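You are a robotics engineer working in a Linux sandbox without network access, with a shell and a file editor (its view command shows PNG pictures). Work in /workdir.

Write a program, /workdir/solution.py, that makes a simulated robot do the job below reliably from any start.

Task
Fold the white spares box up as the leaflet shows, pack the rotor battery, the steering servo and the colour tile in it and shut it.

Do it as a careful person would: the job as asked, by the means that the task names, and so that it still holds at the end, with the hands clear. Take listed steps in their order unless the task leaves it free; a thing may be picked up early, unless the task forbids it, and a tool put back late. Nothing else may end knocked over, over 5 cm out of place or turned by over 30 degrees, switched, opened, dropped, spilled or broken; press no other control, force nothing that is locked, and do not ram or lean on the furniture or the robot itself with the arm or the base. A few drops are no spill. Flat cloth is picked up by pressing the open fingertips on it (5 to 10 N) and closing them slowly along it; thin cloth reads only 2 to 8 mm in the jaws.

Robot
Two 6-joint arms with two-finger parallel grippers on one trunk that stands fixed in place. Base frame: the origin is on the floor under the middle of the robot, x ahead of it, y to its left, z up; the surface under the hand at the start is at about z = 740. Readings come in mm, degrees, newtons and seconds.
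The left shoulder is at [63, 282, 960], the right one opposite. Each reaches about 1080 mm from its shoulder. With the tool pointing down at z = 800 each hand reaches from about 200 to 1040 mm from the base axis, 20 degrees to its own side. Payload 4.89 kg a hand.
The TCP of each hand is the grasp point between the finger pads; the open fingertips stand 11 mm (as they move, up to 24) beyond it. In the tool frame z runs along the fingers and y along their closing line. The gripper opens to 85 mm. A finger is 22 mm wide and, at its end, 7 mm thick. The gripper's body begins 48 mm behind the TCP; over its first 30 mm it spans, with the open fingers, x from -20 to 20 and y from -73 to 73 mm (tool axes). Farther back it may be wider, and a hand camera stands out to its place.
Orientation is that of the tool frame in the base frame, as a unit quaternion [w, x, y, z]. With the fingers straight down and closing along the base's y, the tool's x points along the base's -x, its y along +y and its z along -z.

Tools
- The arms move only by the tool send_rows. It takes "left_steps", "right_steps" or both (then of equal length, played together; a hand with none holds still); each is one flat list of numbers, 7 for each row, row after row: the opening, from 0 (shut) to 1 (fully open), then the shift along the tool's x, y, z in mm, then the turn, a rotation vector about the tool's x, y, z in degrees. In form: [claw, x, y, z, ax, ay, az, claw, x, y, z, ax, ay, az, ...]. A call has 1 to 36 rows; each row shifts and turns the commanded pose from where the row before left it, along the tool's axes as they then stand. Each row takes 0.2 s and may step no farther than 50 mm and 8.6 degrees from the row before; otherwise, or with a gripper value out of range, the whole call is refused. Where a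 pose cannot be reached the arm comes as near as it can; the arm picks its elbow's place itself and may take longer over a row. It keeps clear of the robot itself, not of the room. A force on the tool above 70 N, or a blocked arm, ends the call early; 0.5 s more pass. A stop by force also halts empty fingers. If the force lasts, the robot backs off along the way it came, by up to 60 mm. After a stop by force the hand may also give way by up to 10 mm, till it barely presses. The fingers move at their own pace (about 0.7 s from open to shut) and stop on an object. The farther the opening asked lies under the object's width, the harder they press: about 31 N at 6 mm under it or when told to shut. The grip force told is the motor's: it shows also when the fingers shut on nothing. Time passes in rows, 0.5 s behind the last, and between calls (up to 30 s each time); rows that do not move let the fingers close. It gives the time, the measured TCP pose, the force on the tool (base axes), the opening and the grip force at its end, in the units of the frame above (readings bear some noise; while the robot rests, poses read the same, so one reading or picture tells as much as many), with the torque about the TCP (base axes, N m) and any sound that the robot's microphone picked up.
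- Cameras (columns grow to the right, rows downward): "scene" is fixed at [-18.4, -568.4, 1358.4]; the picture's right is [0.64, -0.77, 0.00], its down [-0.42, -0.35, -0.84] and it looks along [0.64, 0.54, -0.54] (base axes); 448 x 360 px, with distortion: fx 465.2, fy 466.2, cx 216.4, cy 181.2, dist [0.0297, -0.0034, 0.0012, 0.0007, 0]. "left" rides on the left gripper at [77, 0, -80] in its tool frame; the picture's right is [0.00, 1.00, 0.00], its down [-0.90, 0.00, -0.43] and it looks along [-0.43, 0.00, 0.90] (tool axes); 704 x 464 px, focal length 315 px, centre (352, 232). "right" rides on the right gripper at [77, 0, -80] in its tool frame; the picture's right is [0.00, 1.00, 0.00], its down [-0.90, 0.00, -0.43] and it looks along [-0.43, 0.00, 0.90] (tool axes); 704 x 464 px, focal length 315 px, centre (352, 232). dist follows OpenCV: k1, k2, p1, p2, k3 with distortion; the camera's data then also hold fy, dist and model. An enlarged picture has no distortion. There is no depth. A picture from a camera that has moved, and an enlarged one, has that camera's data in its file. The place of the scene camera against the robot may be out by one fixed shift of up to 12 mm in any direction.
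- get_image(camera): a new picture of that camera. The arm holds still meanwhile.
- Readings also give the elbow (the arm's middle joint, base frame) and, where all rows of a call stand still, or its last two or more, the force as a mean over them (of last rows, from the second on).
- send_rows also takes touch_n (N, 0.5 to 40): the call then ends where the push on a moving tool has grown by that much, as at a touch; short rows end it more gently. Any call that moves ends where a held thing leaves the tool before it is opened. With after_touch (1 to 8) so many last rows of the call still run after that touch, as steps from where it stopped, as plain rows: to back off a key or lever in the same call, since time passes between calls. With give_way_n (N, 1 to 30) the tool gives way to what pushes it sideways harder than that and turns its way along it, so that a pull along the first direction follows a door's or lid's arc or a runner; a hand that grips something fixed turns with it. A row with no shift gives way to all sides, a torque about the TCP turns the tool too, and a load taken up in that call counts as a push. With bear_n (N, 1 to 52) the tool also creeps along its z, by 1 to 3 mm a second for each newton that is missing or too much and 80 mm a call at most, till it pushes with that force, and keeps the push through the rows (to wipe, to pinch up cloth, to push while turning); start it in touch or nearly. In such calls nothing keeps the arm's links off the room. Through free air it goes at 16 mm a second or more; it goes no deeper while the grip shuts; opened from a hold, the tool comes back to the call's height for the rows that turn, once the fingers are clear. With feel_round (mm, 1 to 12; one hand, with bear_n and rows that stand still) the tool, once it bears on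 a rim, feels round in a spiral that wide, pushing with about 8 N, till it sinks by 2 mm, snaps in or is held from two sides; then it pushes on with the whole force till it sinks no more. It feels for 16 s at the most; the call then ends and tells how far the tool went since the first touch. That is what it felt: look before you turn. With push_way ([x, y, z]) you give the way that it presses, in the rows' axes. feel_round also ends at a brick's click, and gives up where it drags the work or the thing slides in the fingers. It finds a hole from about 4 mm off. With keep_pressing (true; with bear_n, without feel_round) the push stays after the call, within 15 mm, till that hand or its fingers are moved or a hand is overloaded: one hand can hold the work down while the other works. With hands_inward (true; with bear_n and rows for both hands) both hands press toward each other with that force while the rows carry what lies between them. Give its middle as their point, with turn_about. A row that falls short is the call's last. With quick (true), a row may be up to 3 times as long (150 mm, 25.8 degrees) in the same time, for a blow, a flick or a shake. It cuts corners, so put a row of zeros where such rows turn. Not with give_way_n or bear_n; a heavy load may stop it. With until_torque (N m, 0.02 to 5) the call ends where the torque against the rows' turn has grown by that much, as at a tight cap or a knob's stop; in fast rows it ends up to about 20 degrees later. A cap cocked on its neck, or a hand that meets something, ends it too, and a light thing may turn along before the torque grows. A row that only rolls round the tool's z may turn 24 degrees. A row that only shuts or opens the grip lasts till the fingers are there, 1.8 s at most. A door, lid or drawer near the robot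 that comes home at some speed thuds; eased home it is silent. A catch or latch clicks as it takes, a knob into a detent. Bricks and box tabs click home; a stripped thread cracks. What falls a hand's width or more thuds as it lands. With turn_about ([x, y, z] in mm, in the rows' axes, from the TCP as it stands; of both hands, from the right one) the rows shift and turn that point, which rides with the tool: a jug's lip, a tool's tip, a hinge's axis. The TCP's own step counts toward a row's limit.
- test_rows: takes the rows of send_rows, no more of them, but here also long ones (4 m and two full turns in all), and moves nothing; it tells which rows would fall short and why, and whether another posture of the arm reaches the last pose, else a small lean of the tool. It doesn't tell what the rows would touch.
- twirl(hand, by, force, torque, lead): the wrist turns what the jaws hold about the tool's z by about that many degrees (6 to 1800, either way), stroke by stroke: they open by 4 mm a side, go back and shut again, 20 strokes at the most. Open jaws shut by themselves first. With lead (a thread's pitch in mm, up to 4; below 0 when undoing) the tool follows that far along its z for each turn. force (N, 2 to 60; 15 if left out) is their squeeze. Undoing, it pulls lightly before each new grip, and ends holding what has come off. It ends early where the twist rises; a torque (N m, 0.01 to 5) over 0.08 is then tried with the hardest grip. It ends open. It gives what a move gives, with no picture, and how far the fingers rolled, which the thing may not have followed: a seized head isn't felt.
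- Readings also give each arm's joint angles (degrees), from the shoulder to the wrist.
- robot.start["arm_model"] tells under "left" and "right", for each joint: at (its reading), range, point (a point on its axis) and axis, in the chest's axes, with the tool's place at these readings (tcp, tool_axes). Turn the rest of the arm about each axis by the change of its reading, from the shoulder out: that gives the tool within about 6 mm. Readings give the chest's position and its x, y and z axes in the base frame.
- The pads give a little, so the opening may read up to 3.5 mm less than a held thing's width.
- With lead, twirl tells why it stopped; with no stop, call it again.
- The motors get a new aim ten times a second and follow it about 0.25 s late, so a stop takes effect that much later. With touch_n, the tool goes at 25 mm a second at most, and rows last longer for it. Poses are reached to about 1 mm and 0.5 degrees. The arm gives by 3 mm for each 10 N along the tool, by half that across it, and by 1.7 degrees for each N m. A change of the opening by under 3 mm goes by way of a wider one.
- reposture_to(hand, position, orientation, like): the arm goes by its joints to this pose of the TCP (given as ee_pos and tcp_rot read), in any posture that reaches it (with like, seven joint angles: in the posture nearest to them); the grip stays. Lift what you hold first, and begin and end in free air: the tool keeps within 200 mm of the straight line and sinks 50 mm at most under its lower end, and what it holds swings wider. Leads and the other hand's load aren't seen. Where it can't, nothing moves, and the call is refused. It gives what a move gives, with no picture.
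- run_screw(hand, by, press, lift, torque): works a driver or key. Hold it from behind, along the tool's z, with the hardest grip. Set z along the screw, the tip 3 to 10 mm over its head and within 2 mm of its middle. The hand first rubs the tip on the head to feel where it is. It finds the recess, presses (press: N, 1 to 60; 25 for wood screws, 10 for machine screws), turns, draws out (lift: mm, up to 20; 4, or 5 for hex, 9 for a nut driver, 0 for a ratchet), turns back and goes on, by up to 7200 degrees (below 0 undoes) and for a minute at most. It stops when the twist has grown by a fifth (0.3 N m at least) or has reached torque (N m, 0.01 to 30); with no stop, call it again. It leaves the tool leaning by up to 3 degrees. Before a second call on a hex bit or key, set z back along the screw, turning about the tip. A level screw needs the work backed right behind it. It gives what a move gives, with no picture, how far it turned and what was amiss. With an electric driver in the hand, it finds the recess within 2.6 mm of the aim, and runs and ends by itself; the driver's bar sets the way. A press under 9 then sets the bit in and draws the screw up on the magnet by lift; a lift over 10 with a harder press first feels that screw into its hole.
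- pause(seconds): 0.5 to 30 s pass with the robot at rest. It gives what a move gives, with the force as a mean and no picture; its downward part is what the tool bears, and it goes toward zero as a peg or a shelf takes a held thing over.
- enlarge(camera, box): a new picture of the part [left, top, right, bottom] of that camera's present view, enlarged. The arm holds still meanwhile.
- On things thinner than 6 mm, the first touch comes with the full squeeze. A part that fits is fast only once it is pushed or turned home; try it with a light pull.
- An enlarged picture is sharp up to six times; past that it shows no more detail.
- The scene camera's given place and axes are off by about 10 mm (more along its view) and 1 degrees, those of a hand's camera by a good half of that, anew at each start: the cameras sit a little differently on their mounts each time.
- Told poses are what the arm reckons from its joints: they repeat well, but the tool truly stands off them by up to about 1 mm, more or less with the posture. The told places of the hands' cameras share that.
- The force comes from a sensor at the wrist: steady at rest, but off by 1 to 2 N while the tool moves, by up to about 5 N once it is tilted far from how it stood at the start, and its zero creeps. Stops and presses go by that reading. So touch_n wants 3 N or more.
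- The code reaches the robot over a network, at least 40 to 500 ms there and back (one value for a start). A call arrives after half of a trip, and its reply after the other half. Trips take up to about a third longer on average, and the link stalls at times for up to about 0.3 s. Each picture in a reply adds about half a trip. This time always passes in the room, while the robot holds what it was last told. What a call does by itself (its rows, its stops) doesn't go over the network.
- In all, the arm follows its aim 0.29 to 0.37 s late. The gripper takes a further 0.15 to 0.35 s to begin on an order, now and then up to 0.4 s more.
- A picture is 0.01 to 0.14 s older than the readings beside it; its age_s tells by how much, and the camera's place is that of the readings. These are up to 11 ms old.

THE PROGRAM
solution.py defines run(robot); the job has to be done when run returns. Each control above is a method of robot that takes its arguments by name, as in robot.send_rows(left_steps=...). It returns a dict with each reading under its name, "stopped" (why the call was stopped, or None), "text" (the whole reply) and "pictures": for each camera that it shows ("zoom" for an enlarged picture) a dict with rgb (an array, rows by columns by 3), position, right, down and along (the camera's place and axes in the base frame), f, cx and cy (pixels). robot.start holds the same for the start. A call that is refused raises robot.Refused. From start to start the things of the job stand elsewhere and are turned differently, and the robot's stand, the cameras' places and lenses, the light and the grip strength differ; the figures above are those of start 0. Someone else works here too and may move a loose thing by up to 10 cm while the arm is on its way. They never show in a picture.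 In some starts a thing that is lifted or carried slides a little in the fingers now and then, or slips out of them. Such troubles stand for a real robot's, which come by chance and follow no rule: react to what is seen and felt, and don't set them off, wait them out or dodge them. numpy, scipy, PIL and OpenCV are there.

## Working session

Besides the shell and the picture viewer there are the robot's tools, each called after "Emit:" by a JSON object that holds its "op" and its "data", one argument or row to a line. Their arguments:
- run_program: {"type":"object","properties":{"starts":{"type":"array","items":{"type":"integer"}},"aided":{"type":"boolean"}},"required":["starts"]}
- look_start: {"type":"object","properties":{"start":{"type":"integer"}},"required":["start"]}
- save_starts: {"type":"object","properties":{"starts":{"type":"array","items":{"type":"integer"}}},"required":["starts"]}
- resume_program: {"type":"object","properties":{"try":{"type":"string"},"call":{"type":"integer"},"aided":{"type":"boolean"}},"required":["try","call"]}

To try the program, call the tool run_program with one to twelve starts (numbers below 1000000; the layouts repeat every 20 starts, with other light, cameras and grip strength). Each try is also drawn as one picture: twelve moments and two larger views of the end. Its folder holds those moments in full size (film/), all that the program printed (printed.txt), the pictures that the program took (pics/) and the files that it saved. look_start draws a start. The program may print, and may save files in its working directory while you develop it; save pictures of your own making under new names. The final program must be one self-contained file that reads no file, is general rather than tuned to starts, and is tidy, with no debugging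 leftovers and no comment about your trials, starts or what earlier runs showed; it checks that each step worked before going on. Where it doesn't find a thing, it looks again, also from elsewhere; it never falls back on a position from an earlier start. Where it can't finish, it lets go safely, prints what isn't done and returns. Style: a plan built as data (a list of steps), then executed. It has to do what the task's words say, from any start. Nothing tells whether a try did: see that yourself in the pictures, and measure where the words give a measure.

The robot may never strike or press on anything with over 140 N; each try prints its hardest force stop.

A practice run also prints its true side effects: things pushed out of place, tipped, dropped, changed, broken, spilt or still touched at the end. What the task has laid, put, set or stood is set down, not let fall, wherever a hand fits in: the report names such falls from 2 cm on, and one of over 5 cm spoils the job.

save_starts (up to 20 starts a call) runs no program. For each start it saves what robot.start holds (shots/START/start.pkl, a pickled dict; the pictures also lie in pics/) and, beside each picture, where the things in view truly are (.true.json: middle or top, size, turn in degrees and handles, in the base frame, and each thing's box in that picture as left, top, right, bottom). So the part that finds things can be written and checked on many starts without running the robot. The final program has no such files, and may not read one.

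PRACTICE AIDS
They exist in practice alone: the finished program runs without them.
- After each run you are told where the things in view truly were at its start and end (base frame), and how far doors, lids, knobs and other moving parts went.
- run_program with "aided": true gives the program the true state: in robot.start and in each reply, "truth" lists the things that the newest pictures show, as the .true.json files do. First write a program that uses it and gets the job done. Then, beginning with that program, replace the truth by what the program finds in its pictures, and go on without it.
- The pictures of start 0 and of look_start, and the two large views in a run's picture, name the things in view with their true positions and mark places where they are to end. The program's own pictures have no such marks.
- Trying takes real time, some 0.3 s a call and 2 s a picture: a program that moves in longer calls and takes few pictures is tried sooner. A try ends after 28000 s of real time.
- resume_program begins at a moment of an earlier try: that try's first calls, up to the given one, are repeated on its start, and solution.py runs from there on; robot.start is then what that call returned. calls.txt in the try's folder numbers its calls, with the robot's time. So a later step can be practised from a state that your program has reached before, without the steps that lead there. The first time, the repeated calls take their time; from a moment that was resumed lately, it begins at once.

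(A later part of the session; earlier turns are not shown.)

Emit:
{"op": "resume_program", "data": {
  "try": "021_start3",
  "call": 88,
  "aided": true
}}

```text
start 3: the program ran to its end; ended at 407 s after 98 calls; force stops 0; side effects: none; picture: runs/026_start3/film.png
truly, at the start (base frame, mm): white spares box middle [553.0, 44.0, 741.0], turned -179.0 degrees; rotor battery middle [646.0, 292.0, 750.0], turned 35.0 degrees; white spares box inside top [553.0, 42.0, 743.0], turned -179.0 degrees; steering servo middle [459.0, 267.0, 750.0], turned 69.0 degrees; colour tile middle [447.0, -289.0, 749.0], turned 167.0 degrees; white spares box left lid wing middle [665.0, -143.0, 741.0], turned to 0.0 degrees (shut 90.0, open 0.0); white spares box lid flap middle [556.0, -227.0, 741.0], turned to 0.0 degrees (shut 90.0, open 0.0); white spares box lid middle [555.0, -142.0, 741.0], turned to -0.0 degrees (shut 90.0, open 0.0); white spares box left back ear middle [674.0, -50.0, 741.0], turned to 0.0 degrees (shut 90.0, open 0.0); white spares box inner wall middle [551.0, 192.0, 741.0], turned to 0.0 degrees (shut 90.0, open 0.0); white spares box wall top middle [551.0, 166.0, 741.0], turned to -0.0 degrees (shut 90.0, open 0.0); white spares box back wall middle [554.0, -52.0, 741.0], turned to -0.0 degrees (shut 90.0, open 0.0); white spares box front wall middle [552.0, 139.0, 741.0], turned to -0.0 degrees (shut 90.0, open 0.0); white spares box right lid wing middle [445.0, -146.0, 741.0], turned to 0.0 degrees (shut 90.0, open 0.0); white spares box right front ear middle [432.0, 140.0, 741.0], turned to -0.0 degrees (shut 90.0, open 0.0); white spares box left front ear middle [672.0, 142.0, 741.0], turned to -0.0 degrees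 (shut 90.0, open 0.0)
truly, at the end (base frame, mm): white spares box middle [558.0, 50.0, 741.0], turned -179.0 degrees; rotor battery middle [557.0, 42.0, 753.0], turned -89.0 degrees; white spares box inside top [558.0, 49.0, 743.0], turned -179.0 degrees; white spares box right lid wing middle [465.0, 48.0, 798.0], turned to 87.1 degrees (shut 90.0, open 0.0); white spares box right side middle [461.0, 48.0, 765.0], turned to 89.2 degrees (shut 90.0, open 0.0); white spares box lid flap middle [556.0, 107.0, 819.0], turned to 99.2 degrees (shut 90.0, open 0.0); white spares box lid middle [558.0, 41.0, 813.0], turned to 67.9 degrees (shut 90.0, open 0.0); white spares box right back ear middle [489.0, -20.0, 765.0], turned to 90.0 degrees (shut 90.0, open 0.0); white spares box wall top middle [556.0, 119.0, 789.0], turned to 89.4 degrees (shut 90.0, open 0.0); white spares box inner wall middle [556.0, 115.0, 765.0], turned to 89.8 degrees (shut 90.0, open 0.0); white spares box front wall middle [556.0, 122.0, 765.0], turned to 89.4 degrees (shut 90.0, open 0.0); white spares box back wall middle [560.0, -21.0, 765.0], turned to 90.5 degrees (shut 90.0, open 0.0); white spares box left lid wing middle [651.0, 53.0, 798.0], turned to 87.1 degrees (shut 90.0, open 0.0); white spares box left back ear middle [630.0, -16.0, 765.0], turned to 90.0 degrees (shut 90.0, open 0.0); white spares box left side middle [655.0, 53.0, 765.0], turned to 89.2 degrees (shut 90.0, open 0.0); leaflet middle [883.0, 76.0, 873.0], turned -72.0 degrees
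truly, parts that move: white spares box left lid wing turns from 90 (shut) to 0 (open) degrees: 0 at the start, 0 to 92.8 on the way, 87.1 at the end; white spares box lid flap turns from 90 (shut) to 0 (open) degrees: 0 at the start, 0 to 169.2 on the way, 99.2 at the end; white spares box lid turns from 90 (shut) to 0 (open) degrees: -0 at the start, -0.2 to 68 on the way, 67.9 at the end; white spares box left back ear turns from 90 (shut) to 0 (open) degrees: 0 at the start, 0 to 90.1 on the way, 90 at the end; white spares box inner wall turns from 90 (shut) to 0 (open) degrees: 0 at the start, 0 to 99.1 on the way, 89.8 at the end; white spares box wall top turns from 90 (shut) to 0 (open) degrees: -0 at the start, -0 to 89.6 on the way, 89.4 at the end; white spares box back wall turns from 90 (shut) to 0 (open) degrees: -0 at the start, -0.2 to 90.5 on the way, 90.5 at the end; white spares box front wall turns from 90 (shut) to 0 (open) degrees: -0 at the start, -0 to 90.2 on the way, 89.4 at the end
-16.7   4.4] 
second t=262 FL=11  |r [   0.8 -307.4    0.1] F[-0.4 -0.1 -0.1] 
over t=268 FL=169  |r [   0.8 -233.4    8.4] F[ 1.1 -0.6  3. ] 
held t=273   |r [   0.8 -233.4    8.2] F[ 1.  -0.3  2.5] 
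rest t=278 FL=100  |r [   0.7 -280.2   98.9] F[-0.7  0.1 -0.6] 
hold t=287 FW=89  |r [  -1.  -280.3   98.9] F[-0.8 -0.1 -0.2] 
  edge 0 -2.5 9.0 [  -0.9 -263.9   -0.3] -0.2
first t=296 RB=84 LB=85 BW=36 LID=18  |r [  -1.  -199.1  136.4] F[ 0.6 -1.8 -1. ] 
second t=299 RB=82 LB=83 BW=8 LID=2  |r [  -0.6 -278.3   69.8] F[-0.7  0.1 -0.2] 
under t=301   |r [  -0.3 -269.6    6.5] F[-0.3 -0.4 -0.5] 
  b t=302 BW=15 LID=5  |r [  -0.8 -248.9   44.6] F[-0.6 -0.8 -1.1] 
  b t=304 BW=25 LID=12  |r [  -1.2 -225.5   86.3] F[ 0.1 -2.2 -1. ] 
  b t=306 RB=85 LB=85 BW=38 LID=17  |r [  -0.8 -189.4  119. ] F[-0.1 -2.1 -0.8] 
  b t=307 RB=87 LB=87 BW=55  |r [  -1.4 -145.6  138.2] F[-0.7 -2.2 -0.7] 
  b t=309 BW=72 LID=14  |r [  -1.1 -103.2  138.1] F[-0.2 -1.9 -0.5] 
  b t=310 RB=89 LB=89 BW=81  |r [ -1.3 -83.9 133.4] F[-0.5 -1.4 -0.4] 
lid t=311 BW=90 LID=21  |r [ -1.2 -50.  128.5] F[-0.7 -2.9 -1. ] 
rest t=321 RB=86 LB=86 BW=45 LID=8  |r [  -1.  -239.6  119.7] F[-0.1 -0.6 -0.7] 
rotor battery 34.8 5.823898416363932 [-0.1 -3.  13. ]
steering servo 42.0 6.100853727617391 [-53.1  -1.8  13. ]
packed t=387  box[   0.1    5.     1.  -179.     0. ] |r [-140.1 -130.2  219.8] F[-0.1 -0.5 -0.6] 
beside t=390   |l [ 142.9 -150.5  113.5] F[ 0.2 -0.4  0.4] |r [-143.6 -150.5  113.6] F[0.1 0.2 0.4] 
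pinched t=392 BW=43 RW=88 LW=90  |l [ 103.3 -145.2  116.8] F[ 5.6 -0.8  0.1] |r [-104.  -146.2  116.9] F[-5.5  0.   0.7] 
(88, 21) t=396 RB=89 LB=89 BW=87 LID=20 RW=91 LW=93  |l [102.5 -22.5 127.2] F[4.8 0.9 1.7] |r [-103.2  -22.6  125.8] F[-4.2 -1.1  1.4] 
(90, 44) t=398 LID=40  |l [102.4   7.9  97.8] F[ 4.9 -0.4  1.5] |r [-103.     8.3   97.3] F[-4.  -0.3  1.7] 
(90, 55) t=399 LID=52  |l [102.4  16.7  81.6] F[ 3.5 -0.4  1.1] |r [-103.2   16.5   80.9] F[-3.8  0.8  1.4] 
(90, 64) t=400 LID=61  |l [102.6  21.1  67.7] F[ 3.3 -0.5  1.5] |r [-103.2   20.7   66.8] F[-3.5  0.9  1.7] 
(90, 71) t=402 LID=68  |l [102.5  23.1  56.3] F[ 3.6 -0.1  1.7] |r [-103.    22.6   55.4] F[-3.8  0.3  1. ] 
released t=404 RW=87 LW=87  |l [121.4  22.8  59.9] F[-0.4  0.2  0. ] |r [-121.9   22.5   60.1] F[ 0.2 -0.   0.1] 
up t=405   |l [126.2  22.7 135. ] F[ 0.   0.  -0.2] |r [-127.7   22.6  135. ] F[0.  0.1 0. ] 
left away t=407 BW=90  |l [ 99.  200.6 200.1] F[-0.5 -0.4  0.2] |r [-127.8   22.9  135.1] F[-0.1  0.  -0.1]
```

```bash
cd /workdir && ls && cat lib.py && cat prim.py && cat e.py
```

```text
e.py
geo.py
lib.py
mont.py
pics
prim.py
rect.py
runs
shots
show.py
solution.py
start0
v
import numpy as np, json, math
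from scipy.spatial.transform import Rotation as Rot
np.set_printoptions(precision=1,suppress=True,linewidth=160)
HANDS=('left','right')
def quat2R(q): return Rot.from_quat([q[1],q[2],q[3],q[0]]).as_matrix()
def R2quat(R):
    q=Rot.from_matrix(R).as_quat(); return [float(q[3]),float(q[0]),float(q[1]),float(q[2])]
def rot(axis,deg):
    a=np.array({'x':(1,0,0),'y':(0,1,0),'z':(0,0,1)}[axis] if isinstance(axis,str) else axis,float)
    return Rot.from_rotvec(a/np.linalg.norm(a)*np.radians(deg)).as_matrix()
DOWN=np.diag([-1.,1,-1])
class Bot:
    def __init__(s,robot):
        s.r=robot; s.last=robot.start; s.truth={}; s.seen={}
        s.cmd={}; s.take(robot.start)
        for h in HANDS: s.sync(h); 
        s.claw={h:min(1,s.last[h+'_opening']/85) for h in HANDS}
    def take(s,rep):
        s.last={**s.last,**rep}
        for t in rep.get('truth',[]) or []: s.truth[t['name'].replace('white spares box','').strip() or 'box']=t
        return rep
    def pose(s,h): return np.array(s.last[h+'_ee_pos'],float),quat2R(s.last[h+'_tcp_rot'])
    def sync(s,h): s.cmd[h]=s.pose(h)
    def force(s,h): return np.array(s.last[h+'_force'])
    def rows(s,legs,mm,deg):
        """legs: list of dict hand->(pos,R,claw). returns dict hand->list of rows"""
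        hs=sorted({h for l in legs for h in l})
        cur={h:(*s.cmd[h],s.claw[h]) for h in hs}
        out={h:[] for h in hs}
        for l in legs:
            n=l.get('n',1) if False else 1
            for h in l:
                p,R,c=l[h]; p0,R0,c0=cur[h]
                n=max(n,math.ceil(np.linalg.norm(p-p0)/mm-1e-6),math.ceil(np.degrees(Rot.from_matrix(R0.T@R).magnitude())/deg-1e-6))
            for h in hs:
                p0,R0,c0=cur[h]; p,R,c=l.get(h,cur[h])
                if c is None: c=c0
                w=Rot.from_matrix(R0.T@R).as_rotvec()/n
                Rk=R0
                for k in range(n):
                    out[h].append([float(c),*(Rk.T@(p-p0)/n).tolist(),*np.degrees(w).tolist()])
                    Rk=Rk@Rot.from_rotvec(w).as_matrix()
                cur[h]=(np.array(p,float),R,c)
        return out
    def go(s,legs,mm=30,deg=7,**kw):
        if isinstance(legs,dict): legs=[legs]
        out=s.rows(legs,mm,deg)
        n=len(next(iter(out.values())))
        for i in range(0,n,36):
            rep=s.take(s.r.send_rows(**{h+'_steps':sum(v[i:i+36],[]) for h,v in out.items()},**kw))
            for h,v in out.items():
                p,R=s.cmd[h]
                for r in v[i:i+36]:
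                    p=p+R@r[1:4]; R=R@Rot.from_rotvec(np.radians(r[4:7])).as_matrix()
                s.cmd[h]=(p,R); s.claw[h]=r[0]
            if rep['stopped']:
                for h in HANDS:
                    if h in out or h+'_still pressing with' not in rep: s.sync(h)
                break
            if 'short' in rep['text']: print('SHORT',[l for l in rep['text'].split('\n') if 'short' in l])
        return rep
    def say(s,tag,hs=HANDS):
        print(tag,'t=%.0f'%s.last['clock'],(s.last['stopped'] or '')[:70],*[f"| {h[0]} {s.pose(h)[0]} F{s.force(h)} o{s.last[h+'_opening']}" for h in hs], s.last.get('sound',''))
    def pic(s,cam): return s.take(s.r.get_image(camera=cam))['pictures'][cam]

    def frame(s,o,yaw): s.O=np.array([o[0],o[1],740.]); s.B=rot('z',yaw)
    def W(s,p): return s.O+s.B@np.array(p,float)
    def L(s,p): return s.B.T@(np.array(p,float)-s.O)
    def tip(s,p,R,claw=0,off=(0,0,0)):
        R=s.B@R
        return (s.W(p)-R@(np.array([0,0,reach(claw)])+off),R,claw)
    def where(s,h,off=(0,0,0)):
        p,R=s.pose(h); return s.L(p+R@(np.array([0,0,reach(s.last[h+'_opening']/85)])+off))
    def boxnote(s,bx):
        if not bx: return ''
        q=np.r_[s.L(bx['centre']),bx['yaw'],bx['tilt']]
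        if np.abs(q-getattr(s,'bq',q+9)).max()<1.6: return ''
        s.bq=q; return f"box{q}"
    def ang(s,tag=''):
        nm={'right side':'RS','left side':'LS','right front ear':'RF','left front ear':'LF','right back ear':'RB','left back ear':'LB','front wall':'FW','wall top':'WT','inner wall':'IW','back wall':'BW','lid':'LID','lid flap':'FL','right lid wing':'RW','left lid wing':'LW'}
        now={t['name'].replace('white spares box','').strip() or 'box':t for t in s.last.get('truth',[])}
        bx=now.get('box')
        print(tag,'t=%.0f'%s.last['clock'],' '.join(f"{v}={now[k]['now']:.0f}" for k,v in nm.items() if k in now and abs(now[k]['now']-s.seen.get(k,0))>1.5),s.boxnote(bx),*[f"|{h[0]} {s.where(h)} F{s.B.T@s.force(h)}" for h in getattr(s,'show',HANDS)],(s.last['stopped'] or '')[:50],*[l for l in s.last['text'].split('\n') if 'sound' in l or 'heard' in l or 'click' in l])
        for k in nm:
            if k in now and abs(now[k]['now']-s.seen.get(k,0))>1.5: s.seen[k]=now[k]['now']
def reach(claw):
    a=np.arcsin(np.clip((claw*42.5-5.6)/57.5,-1,1)); return 57.5*np.cos(a)-33.2
def ori(yaw=0,lean=0,toward=0):
    """tool pointing down turned by yaw; the hand's body leans by lean towards the compass direction toward"""
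    t=np.radians(toward); return rot((-np.sin(t),np.cos(t),0),lean)@rot('z',yaw)@DOWN

U=np.array([1.,0,0]);V=np.array([0,1.,0]);Z=np.array([0,0,1.])
def sind(a): return np.sin(np.radians(a))
def cosd(a): return np.cos(np.radians(a))
class Work(Bot):
    def truthframe(s):
        t=[t for t in s.last['truth'] if t['name']=='white spares box'][0]
        s.frame(t['centre'],t['yaw']+180)
    def to(s,h,p,R,claw=0,**kw): return s.go({h:s.tip(p,R,claw)},**kw)
    def path(s,h,pts,R,claw=0,**kw): return s.go([{h:s.tip(p,R,claw)} for p in pts],**kw)
    def settle(s,h):
        p,R=s.pose(h)
        if np.linalg.norm(p-s.cmd[h][0])>1.5: print('resync',h,p-s.cmd[h][0]); s.sync(h)
    def lift(s,h,z=110):
        p=s.where(h); s.sync(h); R=s.B.T@s.cmd[h][1]
        s.to(h,(p[0],p[1],z),R,s.claw[h]); s.settle(h)
    def hold(s,h,p,R,claw=.6,n=34):
        s.path(h,[(p[0],p[1],110),(p[0],p[1],13)],R,claw)
        s.to(h,(p[0],p[1],-4),R,claw,mm=2,touch_n=3)
        way=s.cmd[h][1].T@-Z
        s.take(s.r.send_rows(**{h+'_steps':[claw,0,0,0,0,0,0]*4},bear_n=n,keep_pressing=True,push_way=way.tolist())); s.sync(h); s.ang('hold')
    def edge(s,h,H,e,L,R,push=16):
        p=H+e*(L+11+5)
        s.path(h,[p+Z*110,p+Z*5],R)
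        s.to(h,p-Z*4,R,mm=1.5,touch_n=3); z0=s.where(h)[2]
        d=L+11-2.5
        for k in range(5):
            s.to(h,H+e*d+Z*(z0-.4),R,mm=2.5); f=s.B.T@s.force(h)@e
            if f>push-2: break
            d-=np.clip((push-f)/4.5,.5,2.5)
        print('  edge',k,round(d-L-11,1),round(f,1),s.where(h),round(z0,1))
        return H+e*((s.where(h)-H)@e-11-L+.06*f), z0, H+e*d
    def fold(s,h,H,e,L,R,goal,wait=5,first=27,r=None,log=False):
        H=np.array(H,float); H,z0,P=s.edge(h,H,e,L,R); H=H+Z*z0
        def face(a,r): return H+Z*1.5+r*(cosd(a)*e+sind(a)*Z)+1.5*(sind(a)*e-cosd(a)*Z)+11*e
        rad=(P-H)@e-11
        pts=[H+e*(rad*cosd(a)+11+1.5*sind(a))+Z*(rad*sind(a)-.4) for a in np.linspace(0,first,9)[1:]]
        if log:
            for p in pts: s.to(h,p,R); s.ang('   f')
        else: s.path(h,pts,R); s.ang('first')
        s.path(h,[pts[-1]+e*16,H+e*(L+11+5)+Z*5,H+e*(L+11+5)+Z*.3],R,mm=8); s.ang('second')
        pts=[]
        for a in np.linspace(6,90,15):
            p=face(a,L-2*np.clip((75-a)/30,0,1)); p[2]=max(z0+.3,p[2]-np.interp(a,[6,50,90],[5,6,9])); pts.append(p)
        r=r or L-9
        over=[face(a,r) for a in np.linspace(90,goal,int((goal-90)/7)+2)[1:]]
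        s.path(h,pts+over,R); s.ang('over')
        s.take(s.r.pause(seconds=wait)); s.ang('held')
        back=over[::-1]+[face(85,r),face(70,r)+e*5]
        s.path(h,back+[back[-1]+Z*70],R); s.ang('rest')
    def ear(s,h,su,sv,R,goal,wait=5,r=42,z=24):
        H=np.array([su*96.5,sv*68.4,0]); Rl=R
        def at(a):
            d=cosd(a)*sv*V-sind(a)*su*U; n=sind(a)*sv*V+cosd(a)*su*U
            c=Rl@np.array([11*np.sign(n@Rl[:,0]),7.5*np.sign(n@Rl[:,1]),0])
            return H+r*d+n*(1.5+c@n)+Z*z
        pts=[at(-70)+Z*80,at(-70)]+[at(a) for a in np.linspace(-60,goal,18)]
        s.path(h,pts,R); s.ang('ear over')
        s.take(s.r.pause(seconds=wait)); s.ang('held')
        pts=[at(a) for a in np.linspace(goal,72,9)]
        s.path(h,pts+[pts[-1]+Z*80],R); s.ang('ear rest')
    def against(s,p,n,R):
        return np.array(p,float)+n*(11*abs(n@R[:,0])+7.5*abs(n@R[:,1]))
    def front(s,h,log=True):
        R=ori(-90); e=V; L=97
        H,z0,P=s.edge(h,np.array([0,71.5,0]),e,L,R,push=14); H=H+Z*z0
        pre=(H+e*(L+11)-P)@e
        D=lambda a: cosd(a)*V+sind(a)*Z
        def chain(fw,th,r): return H+Z*1.5+50.5*D(fw)+r*D(fw+th)+1.5*D(fw+th-90)
        pts=[chain(np.interp(t,[0,10,25],[0,4,7]),t,46.5-pre)+11*V-Z*.4 for t in np.linspace(0,56,13)[1:]]
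        for i in range(0,12,3): s.path(h,pts[i:i+3],R); s.ang('   f')
        s.path(h,[pts[-1]+e*26,H+e*(L+11+5)+Z*8,H+e*(L+11+5)+Z*.5],R,mm=10); s.ang('second')
        pts=[]
        for fw,th in((0,15),(3,25),(7,33),(13,37),(20,39),(28,40),(36,40),(43,40),(50,40)):
            p=chain(fw,th,46.5)+11*V-Z*11; p[2]=max(p[2],z0+.5); pts.append(p)
        for i in range(0,9,3): s.path(h,pts[i:i+3],R); s.ang('   s')
        legs=[]
        for fw,th,lean in((60,40,0),(70,42,5),(80,45,10),(88,50,16),(91,60,22),(91,70,28),(91,80,32),(91,90,32),(91,100,32),(91,110,32),(91,118,32),(91,124,32)):
            Rk=ori(-90,lean,90); n=D(fw+th-90)
            c=H+Z*1.5+47.1*D(fw)+6.8*D(fw+th/2)+(34-lean/8)*D(fw+th)+1.5*n
            legs.append({h:s.tip(s.against(c,n,Rk),Rk)})
        for i in range(0,12,2): s.go(legs[i:i+2]); s.ang('   t')
        s.take(s.r.pause(seconds=4)); s.ang('held')
        s.go(legs[::-1][:9]+[{h:s.tip((0,100,100),ori(-90,10,90))},{h:s.tip((0,150,130),R)}]); s.ang('rest')
    def jaws(s,A,B):
        A=np.array(A,float);B=np.array(B,float); d=A-B; o=np.linalg.norm(d)
        return s.tip((A+B)/2,ori(0,np.degrees(np.arctan2(-d[2],d[1])),90),min(1,o/85))
    def pinch(s,h):
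        D=lambda a: cosd(a)*V+sind(a)*Z
        H=np.array([0,71.5,1.5])
        def A(fw,r=36): return H+r*D(fw)+1.5*D(fw-90)
        def AB(a,lean,o): return {h:s.jaws(a,a+o*D(180-lean))}
        a0=A(35,38)
        s.go([AB(a0+V*45+Z*70,45,85),AB(a0+V*40+Z*25,52,85),AB(a0,52,85)]); s.ang('approach')
        s.go([AB(A(f),52,85) for f in(45,55,65,75,85,91)]); s.ang('upright')
        s.go([AB(A(91),58,60)]); s.ang('  p')
        for th,r in((70,32),(90,32),(110,32),(130,32),(145,31),(160,29),(170,27)):
            B=H+47.1*Z+6.8*D(90+th/2)+r*D(90+th)+1.5*D(th)
            s.go({h:s.jaws(A(91,np.interp(th,[90,160],[36,22])),B)},mm=6); s.ang(f'  p{th}'); print(s.last[h+'_opening'],s.last[h+'_grip_force'])
        for o in(11,6):
            s.go({h:s.tip((0,73-max(o,9.8)/2,21),ori(0),o/85)},mm=3); s.ang(f'  o{o}'); print(s.last[h+'_opening'],s.last[h+'_grip_force'],s.last['text'][-200:])
        s.to(h,(0,68,21),ori(0),.4); s.ang('opened')
        s.to(h,(0,68,110),ori(0),.4); s.ang('up')
    def roll(s,h):
        R=ori(0); e=V; L=97-3.5
        H,z0,P=s.edge(h,np.array([0,71.5,0]),e,L,R,push=14); H=H+Z*z0; print('H',H)
        pre=(H+e*(L+11)-P)@e
        D=lambda a: cosd(a)*V+sind(a)*Z
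        def chain(fw,th,r): return H+Z*1.5+50.5*D(fw)+r*D(fw+th)+1.5*D(fw+th-90)
        pts=[chain(np.interp(t,[0,10,25],[0,4,7]),t,46.5-pre)+7.5*V-Z*.4 for t in np.linspace(0,56,13)[1:]]
        for i in range(0,12,4): s.path(h,pts[i:i+4],R); s.ang('   f')
        for v,z in((146,41),(134,39),(122,38)):
            s.to(h,H+V*(v-71.5)+Z*z,R,mm=5); s.ang('   c')
        s.take(s.r.pause(seconds=2))
        s.to(h,(0,165,38),R,mm=10); s.to(h,(0,190,36),R,48/85); s.ang('back')
        H=np.array([0,71.5,1.5])
        def leg(fw,th,o=48):
            d=fw+th; r=np.interp(d,[172,188],[37,30])
            c=H+47.1*D(fw)+6.8*D(fw+min(th-12,90))+r*D(d)+1.5*D(d-90)
            return {h:s.tip(c+V*(np.interp(d,[172,188],[7,0])+o/2),R,o/85)}
        for grp in(((0,55),(4,65),(8,75)),((20,85),(30,85),(40,85)),((50,85),(60,85),(68,86)),((73,89),(77,95)),((78,105),),((79,120),),((81,135,40),),((84,150,28),),((87,165,18),),((90,180,10),)):
            s.go([leg(*g) for g in grp],mm=6); s.ang(f'  r{grp[-1]}'); print('      ',s.last[h+'_opening'],s.last[h+'_grip_force'])
        s.to(h,(0,68.1,18.6),R,0); s.ang('squeeze'); print('      ',s.last[h+'_opening'],s.last[h+'_grip_force'])
        s.to(h,(0,68.1,15),R,0,mm=1); s.ang('down')
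        print(s.last['text'][:300])
        s.to(h,(0,68.1,15),R,.35); s.ang('opened')
        s.to(h,(0,68.1,15),R,.8); s.ang('opened')
        s.to(h,(0,68,120),R,.8); s.ang('up')
    def roll2(s,h):
        D=lambda a: cosd(a)*V+sind(a)*Z
        H=np.array([0,71.5,1.5])
        def leg(fw,th,lean=0,o=48,r=27):
            d=fw+th; R=ori(0,lean,90); k=np.interp(d+lean,[172,188],[6,0])
            c=H+47.1*D(fw)+6.8*D(fw+min(th-10,90))+(r+k)*D(d)+1.5*D(d-90)
            return {h:s.tip(c+D(-lean)*(k+o/2),R,o/85)}
        s.go([leg(0,20,20,48,50),leg(0,35,20,48,22)]); s.ang('at')
        for grp in(((0,50,20,48,20),(4,65,20,48,20),(8,72,20,48,20)),((14,75,20,48,20),(20,75,20,48,20)),((30,72,15,48,20),(40,70,10,48,21)),((50,70,5,48,22),(60,70,0,48,23),(68,74,0,48,24)),((73,80,0,48,25),(77,92)),((78,105),),((79,120),),((81,135,0,40),),((84,150,0,28),),((87,165,0,18),),((90,180,0,10),)):
            s.go([leg(*g) for g in grp],mm=6); s.ang(f'r{grp[-1][:2]} o{s.last[h+"_opening"]} g{s.last[h+"_grip_force"]}')
        R=ori(0)
        s.to(h,(0,68.1,21.6),R,0); s.ang('squeeze'); print('      ',s.last[h+'_opening'],s.last[h+'_grip_force'])
        s.to(h,(0,68.1,16),R,0,mm=1); s.ang('down')
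        s.to(h,(0,68.1,16),R,.8); s.ang('opened')
        s.to(h,(0,68,120),R,.8); s.ang('up')
    def raise_front(s,h):
        R=ori(-90); e=V; L=97
        H,z0,P=s.edge(h,np.array([0,71.5,0]),e,L,R,push=14); H=H+Z*z0
        pre=(H+e*(L+11)-P)@e
        D=lambda a: cosd(a)*V+sind(a)*Z
        def chain(fw,th,r): return H+Z*1.5+50.5*D(fw)+r*D(fw+th)+1.5*D(fw+th-90)
        pts=[chain(np.interp(t,[0,10,25],[0,4,7]),t,46.5-pre)+11*V-Z*.4 for t in np.linspace(0,56,13)[1:]]
        s.path(h,pts,R); s.ang('   f')
        s.path(h,[pts[-1]+e*26,H+e*(L+11+5)+Z*8,H+e*(L+11+5)+Z*.5],R,mm=10); s.ang('second')
        pts=[]
        for fw,th in((0,15),(3,25),(7,33),(13,37),(20,39),(28,40),(36,40),(43,40),(50,40)):
            p=chain(fw,th,46.5)+11*V-Z*11; p[2]=max(p[2],z0+.5); pts.append(p)
        s.path(h,pts,R); s.ang('   s')
        pts=[chain(fw,40,r)+11*V for fw,r in((60,33),(70,30),(80,28),(88,27))]
        s.path(h,pts,R); s.ang('   t')
        s.take(s.r.pause(seconds=2))
        s.path(h,pts[::-1][1:]+[(0,150,85),(0,175,90)],R); s.ang('rest')
    def roll3(s,h):
        D=lambda a: cosd(a)*V+sind(a)*Z
        H=np.array([0,71.5,1.5])
        def leg(fw,th,o=48,r=27,lean=0):
            d=fw+th; R=ori(0,lean,90); k=np.interp(d+lean,[172,188],[6,0])
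            c=H+47.1*D(fw)+6.8*D(fw+min(th-10,105))+(r+k)*D(d)+1.5*D(d-90)
            return {h:s.tip(c+D(-lean)*(k+o/2),R,o/85)}
        s.go({h:s.tip((0,190,90),ori(0,15,90),48/85)})
        s.go([leg(25,20,48,22,15),leg(40,22,48,22,15)]); s.ang('at')
        for grp in(((50,26,48,22,10),(60,30,48,22,5),(70,34,48,22),(80,37,48,23),(88,42,48,24)),((90,55,48,25),(90,68)),((90,80),(90,92)),((90,105),),((90,120,44),),((90,135,36),),((90,150,26),),((90,165,17),),((90,180,10),)):
            s.go([leg(*g) for g in grp],mm=6); s.ang(f'r{grp[-1][:2]} o{s.last[h+"_opening"]} g{s.last[h+"_grip_force"]}')
        R=ori(0)
        s.to(h,(0,68.1,21.6),R,0); s.ang('squeeze'); print('      ',s.last[h+'_opening'],s.last[h+'_grip_force'])
        s.to(h,(0,68.1,16),R,0,mm=1); s.ang('down')
        s.to(h,(0,68.1,16),R,.8); s.ang('opened')
        s.to(h,(0,68,120),R,.8); s.ang('up')
    def roll4(s,h,land=78,r=28):
        D=lambda a: cosd(a)*V+sind(a)*Z
        H=np.array([0,71.5,1.5]); C=np.array([0,67,45.3])
        def at(c,d,o,lean=0):
            k=np.interp(d+lean,[172,188],[6,0])
            return {h:s.tip(c+k*D(d)+D(-lean)*(k+o/2),ori(0,lean,90),o/85)}
        def leg(fw,th,lean=0):
            d=fw+th
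            return at(H+47.1*D(fw)+6.8*D(fw+th-10)+r*D(d)+1.5*D(d-90),d,52,lean)
        q=r-(71.5+47.1*cosd(land)-6.8-67)
        def piv(d,o): return at(C+q*D(d)+3*D(d-90),d,o)
        s.go({h:s.tip((0,195,90),ori(0,15,90),52/85)})
        s.go([leg(20,25,15),leg(35,35,15)]); s.ang('at')
        for grp in([leg(45,42,10),leg(55,50,5),leg(land-8,58),leg(land-4,67)],[leg(land-2,78),leg(land,92)],[leg(land,183-land)],[piv(200,46)],[piv(215,40)],[piv(230,31)],[piv(245,23)],[piv(258,16)],[piv(270,9)]):
            s.go(grp,mm=6); s.ang(f'r o{s.last[h+"_opening"]} g{s.last[h+"_grip_force"]}')
        R=ori(0); z=45.3-q
        s.to(h,(0,68.3,z),R,0); s.ang(f'squeeze o{s.last[h+"_opening"]}')
        for dz in(4,8,12):
            s.to(h,(0,68.3,z-dz),R,0,mm=1); s.ang(f'down o{s.last[h+"_opening"]}')
        s.pic('right')
        s.to(h,(0,68.3,z-6),R,.6); s.ang('opened')
        s.to(h,(0,68,120),R,.6); s.ang('up')
    def raise_back(s,h):
        R=ori(90); e=-V; L=181.7
        H,z0,P=s.edge(h,np.array([0,-71.5,0]),e,L,R,push=7); H=H+Z*z0; print('H',H)
        rad=(P-H)@e-11
        pts=[H+e*(rad*cosd(a)+11+1.5*sind(a))+Z*(rad*sind(a)-.4-np.interp(a,[35,70],[0,18])) for a in np.linspace(0,90,31)[1:]]
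        for i in range(0,30,5): s.path(h,pts[i:i+5],R); s.ang('  b')
    def lidpt(s,L,r=112,bw=90):
        return np.array([0,-71.5-47.1*cosd(bw),1.5+47.1*sind(bw)])+r*(V*sind(L)+Z*cosd(L))+1.5*(Z*sind(L)-V*cosd(L))-11*V
    def raise_back(s,h):
        R=ori(90); e=-V; L=181.7
        H,z0,P=s.edge(h,np.array([0,-71.5,0]),e,L,R,push=6); H=H+Z*z0
        rad=(P-H)@e-11
        pts=[H+e*(rad*cosd(a)+11+1.5*sind(a))+Z*(rad*sind(a)-.4) for a in np.linspace(0,50,18)[1:]]
        s.path(h,pts,R); s.ang('first')
        s.path(h,[pts[-1]+e*60,H+e*(L+25)+Z*70],R,mm=12); s.ang('second')
        R=ori(90,25,-90); cor=11*np.array([0,-cosd(25),-sind(25)])
        s.go([{h:s.tip(H+e*(L+6)+Z*11+cor,R)}]); s.ang('under')
        D=lambda a: e*cosd(a)+Z*sind(a)
        up=np.array([0,-sind(25),cosd(25)])
        pts=[]
        for a in np.linspace(7,90,22):
            res=np.interp(a,[6,25,60,90],[12,12,22,45])
            c=H+Z*1.5+L*D(a)-res*up if a<65 else H+Z*1.5+(L-res)*D(a)+1.5*D(a-90)
            pts.append(c+cor)
        for i in range(0,22,4): s.path(h,pts[i:i+4],R); s.ang('  b')
        fw=[s.lidc(a,90)+cor for a in(8,16,22)]
        s.path(h,fw,R); s.ang('lid'); s.take(s.r.pause(seconds=5))
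        s.path(h,fw[::-1]+pts[::-1][:11]+[pts[11]+e*50],R); s.ang('rest')
    def lidc(s,L,r=112,bw=90):
        return np.array([0,-71.5-47.1*cosd(bw),1.5+47.1*sind(bw)])+r*(V*sind(L)+Z*cosd(L))+1.5*(Z*sind(L)-V*cosd(L))
    def shut(s,h,g):
        def leg(L,r,bw,lean): return {h:s.tip(s.lidc(L,r,bw)+11*np.array([0,-cosd(lean),-sind(lean)]),ori(90,lean,-90))}
        s.go([leg(-50,105,40,40)]); s.ang('at')
        s.go([leg(b-90+3,105,b,np.interp(b,[40,90],[40,25])) for b in(50,60,70,80,90)]); s.ang('up')
        for Ls in((12,20,28,36),(44,52,60),(66,)):
            s.go([leg(L,105,90,np.interp(L,[0,50],[25,0])) for L in Ls],mm=10); s.ang(f'L{Ls[-1]}')
        s.pic('scene'); s.pic(g)
        s.sync(g); p=s.where(g); s.to(g,p+Z*25+V*10,s.B.T@s.cmd[g][1]); s.settle(g); s.to(g,p+Z*60+V*70,s.B.T@s.cmd[g][1]); s.ang('let go')
        for Ls in((70,73),(76,79),(82,85),(88,90),(91,92)):
            s.go([leg(L,105,90,0) for L in Ls],mm=8); s.ang(f'L{Ls[-1]}')
        s.take(s.r.pause(seconds=3)); s.pic(g)
        s.go([leg(88,105,90,0)]); s.ang('88'); s.go([leg(80,105,90,0)]); s.ang('80'); s.lift(h,160); s.ang('free')
    def hold(s,h,p,R,claw=.6,n=34,z=3):
        s.path(h,[(p[0],p[1],110),(p[0],p[1],z+10)],R,claw)
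        s.to(h,(p[0],p[1],z-7),R,claw,mm=2,touch_n=3)
        way=s.cmd[h][1].T@-Z
        s.take(s.r.send_rows(**{h+'_steps':[claw,0,0,0,0,0,0]*4},bear_n=n,keep_pressing=True,push_way=way.tolist())); s.sync(h); s.ang('hold')
    def pack(s,h,name,w,turn,spot,yaw_in):
        s.pic('scene'); s.pic(h); t=s.truth[name]; p=s.L(t['centre']); by=np.degrees(np.arctan2(s.B[1,0],s.B[0,0]))
        y=(t['yaw']+turn-by+90)%180-90
        def at(p,z,y,c):
            P,R,_=s.tip((p[0],p[1],z),ori(y),w/85); return {h:(P,R,c)}
        o=min(1,(w+28)/85)
        s.go([at(p,110,y,o),at(p,4,y,o)],mm=40); s.go(at(p,4,y,0)); g=s.last[h+'_opening']
        s.go([at(p,100,y,0),at(spot,100,yaw_in,0),at(spot,13,yaw_in,0)],mm=40)
        s.go(at(spot,2,yaw_in,0),mm=2,touch_n=3); z=s.where(h)[2]
        s.go(at(spot,z,yaw_in,(w+12)/85)); s.go(at(spot,120,yaw_in,(w+12)/85))
        print(name,g,z,s.L(s.truth[name]['centre']))
    def lidframe(s,bw,L):
        A=bw+L; return np.array([0,-71.5-47.1*cosd(bw),1.5+47.1*sind(bw)]),-V*cosd(A)+Z*sind(A),V*sind(A)+Z*cosd(A)
    def wingpt(s,su,bw,L,w,sp=92,d=22,lean=15):
        H,a,n=s.lidframe(bw,L)
        c=H+sp*a+su*U*(92+d*cosd(w)+1.5*sind(w))+n*(d*sind(w)-1.5*cosd(w))
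        return s.tip(c+11*(su*U*cosd(lean)-Z*sind(lean)),ori(0,lean,90-90*su))
    def pinch_lid(s,bw0,L0):
        def both(*a): return {'right':s.wingpt(-1,*a),'left':s.wingpt(1,*a)}
        def out(l,du,dz): return {h:(p+s.B@(U*du*(1 if h=='left' else -1)+Z*dz),R,c) for h,(p,R,c) in l.items()}
        a=both(bw0,L0,50)
        s.go([out(a,25,70),out(a,25,0)]); s.ang('beside')
        s.go([both(bw0,L0,w) for w in(50,60,70,80,88,96)],mm=5); s.ang('pinched')
        for grp in(((58,10),(66,12),(74,14),(82,17),(88,21)),((90,28),(90,36),(90,44)),((90,50),(90,55)),((90,60),(90,64)),((90,68),(90,71))):
            s.go([both(*g,96) for g in grp],mm=10); s.ang(f'{grp[-1]}')
        a=both(90,71,96)
        s.go([out(a,20,5)],mm=4); s.ang('released')
        s.go([out(a,25,80)]); s.ang('up')
def run(robot):
    b=Work(robot); b.frame((557,44),1.1); b.claw={'left':.6,'right':0}; b.show=['right']
    Rf=ori(0); b.pic('scene'); b.pic('right')
    b.fold('right',(-92,-203,0),-U,39,Rf,98,first=38,wait=.5)
    b.path('right',[(-130,-300,120),(150,-300,120)],Rf)
    b.fold('right',(92,-203,0),U,39,Rf,98,first=38,wait=.5)
    b.path('right',[(100,-310,120)],Rf)
    b.fold('right',(0,-251.7,0),-V,39.3,ori(90),172,first=38)
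    b.frame((558,44),1.3)
    b.lift('left',130); b.settle('left')
    Rh=ori(-90,25,90); R=ori(90)
    b.go({'left':b.tip((0,10,130),Rh,.6)})
    b.hold('left',(0,10),Rh); b.show=['right']
    b.raise_back('right')
    if b.truth['back wall']['now']<30: return
    b.lift('left',120); b.settle('left'); b.to('left',(0,200,160),ori(0)); b.path('right',[(0,-290,180)],ori(0))
    b.pack('left','rotor battery',35,0,(0,-2),-90)
    b.pack('left','steering servo',42,0,(-53,-2),0)
    b.to('left',(100,150,220),ori(0))
    b.path('right',[(-113,-331,220)],ori(0))
    t=b.truth['colour tile'];
    b.go({'right':b.tip((-113,-331,110),ori(0),.9)})
    b.pack2=True
    P=b.pack
    b.pic('right')
    p=b.L(b.truth['colour tile']['centre']); y=(b.truth['colour tile']['yaw']+45)%90-45
    def at(p,z,y,c):
        P,R,_=b.tip((p[0],p[1],z),ori(y),50/85); return {'right':(P,R,c)}
    b.go([at(p,4,y,.92)]); b.go(at(p,4,y,0)); b.go([at(p,220,y,0),at((53,-2),220,0,0),at((53,-2),13,0,0)],mm=40)
    b.go(at((53,-2),2,0,0),mm=2,touch_n=3); z=b.where('right')[2]; b.go(at((53,-2),z,0,62/85)); b.go(at((53,-2),220,0,62/85))
    b.go({'right':b.tip((-140,-130,220),ori(0))}); b.go({'left':b.tip((140,-130,220),ori(0))})
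    b.pic('scene'); b.pic('right'); b.ang('packed')
    b.show=HANDS
    b.pinch_lid(b.truth['back wall']['now'],b.truth['lid']['now'])
    b.go({'left':b.tip((100,200,200),ori(0))}); b.pic('right'); b.ang('left away')
```

```bash
cd /workdir && ls runs runs/026_start3 && tail -30 runs/026_start3/calls.txt && cat rect.py geo.py
```

```text
runs:
002_start1
003_start3
004_start3
005_start3
006_start3
007_start3
008_start3
009_start3
010_start3
011_start3
012_start3
013_start3
014_start3
015_start3
016_start3
017_start3
018_start3
019_start3
020_start3
021_start3
022_start3
023_start3
024_start3
025_start3
026_start3

runs/026_start3:
calls.txt
film
film.png
pics
printed.txt
solution.py
157 352.5 s send_rows
158 356.4 s send_rows
159 358.1 s send_rows
160 359.8 s send_rows
161 361.3 s send_rows
162 363.7 s send_rows
163 365.4 s send_rows
164 366.9 s send_rows
165 367.0 s get_image
166 369.3 s send_rows
167 371.5 s send_rows
168 376.6 s send_rows
169 378.4 s send_rows
170 380.0 s send_rows
171 382.3 s send_rows
172 384.7 s send_rows
173 387.4 s send_rows
174 387.5 s get_image
175 387.6 s get_image
176 389.5 s send_rows
177 392.3 s send_rows
178 396.2 s send_rows
179 398.2 s send_rows
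180 399.3 s send_rows
181 400.5 s send_rows
182 401.6 s send_rows
183 403.6 s send_rows
184 404.9 s send_rows
185 407.1 s send_rows
186 407.1 s get_image
import json,numpy as np,cv2
def load(f):
    c=json.load(open(f[:-4]+'.json')); c['rgb']=cv2.imread(f)[:,:,::-1].copy(); return c
def proj(c,P):
    d=P-np.array(c['position']); z=d@np.array(c['along'])
    x=d@np.array(c['right'])/z;y=d@np.array(c['down'])/z
    if 'dist' in c:
        k1,k2,p1,p2,k3=c['dist'];r2=x*x+y*y;k=1+k1*r2+k2*r2*r2
        x,y=x*k+2*p1*x*y+p2*(r2+2*x*x),y*k+p1*(r2+2*y*y)+2*p2*x*y
    return np.stack([c['cx']+c['f']*x,c['cy']+c.get('fy',c['f'])*y],-1)
def rect(c,o,yaw,ur,vr,z,s):
    u=np.arange(ur[1],ur[0],-1/s);v=np.arange(vr[1],vr[0],-1/s)
    V,U=np.meshgrid(v,u);a=np.radians(yaw)
    P=np.stack([o[0]+U*np.cos(a)-V*np.sin(a),o[1]+U*np.sin(a)+V*np.cos(a),0*U+z],-1)
    p=proj(c,P).astype(np.float32)-0.5
    return cv2.remap(c['rgb'],p[...,0],p[...,1],cv2.INTER_CUBIC)
if __name__=='__main__':
    a=rect(load('runs/004_start3/pics/002_left.png'),(553,43.6),0.7,(-160,160),(-40,190),743,3)
    b=rect(load('runs/004_start3/pics/008_right.png'),(553,43.6),0.7,(-160,160),(-310,-40),743,3)
    im=np.hstack([a,b]).copy()
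    for v in range(-300,190,20):
        x=int((190-v)*3); cv2.line(im,(x,0),(x,8),(255,255,0)); cv2.putText(im,str(v),(x-14,22),0,0.4,(255,255,0))
    for u in range(-140,160,20):
        y=int((160-u)*3); cv2.line(im,(0,y),(8,y),(255,255,0)); cv2.putText(im,str(u),(10,y+4),0,0.4,(255,255,0))
    cv2.imwrite('v/a.png',im[:,:,::-1])
    for nm,a,v0 in(('a',a,190),('b',b,-40)):
        m=(a[...,0].astype(int)>0.5*(np.percentile(a[...,0],80)+np.percentile(a[...,0],5))).astype(np.uint8)
        cs,_=cv2.findContours(m,cv2.RETR_LIST,cv2.CHAIN_APPROX_NONE)
        for c in cs:
            if len(c)>100:
                p=cv2.approxPolyDP(c,2,True)[:,0]; print(nm,[(round(160-y/3,1),round(v0-x/3,1)) for x,y in p.tolist()])
import json,collections
import numpy as np
D=collections.defaultdict(lambda:collections.defaultdict(list))
for s in range(20):
    T={}
    for c in ['scene','left','right']:
        for t in json.load(open(f'shots/{s}/pics/000_{c}.true.json'))['things']:
            T[t['name']]=t
    b=T['white spares box'];a=np.radians(b['yaw']+180)
    R=np.array([[np.cos(a),-np.sin(a),0],[np.sin(a),np.cos(a),0],[0,0,1]])
    c=np.array(b['centre']);c[2]=740
    out=[]
    for n,t in T.items():
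        if 'moves' in t:
            for k in ['centre','pivot']: D[n][k].append(R.T@(np.array(t[k])-c))
            D[n]['axis'].append(R.T@np.array(t['axis']))
            if 'handles' in t: D[n]['h'].append(R.T@(np.array(t['handles'][0])-c))
        elif n in('rotor battery','steering servo','colour tile','leaflet'): out.append((n[:6],np.round(R.T@(np.array(t['centre'])-c))[:2].tolist()))
    print(s,b['centre'],(b['yaw']+360)%360-180,out)
for n in sorted(D):
    print(n,len(D[n]['centre']),{k:np.round(np.mean(v,0),1).tolist() for k,v in D[n].items()})
```

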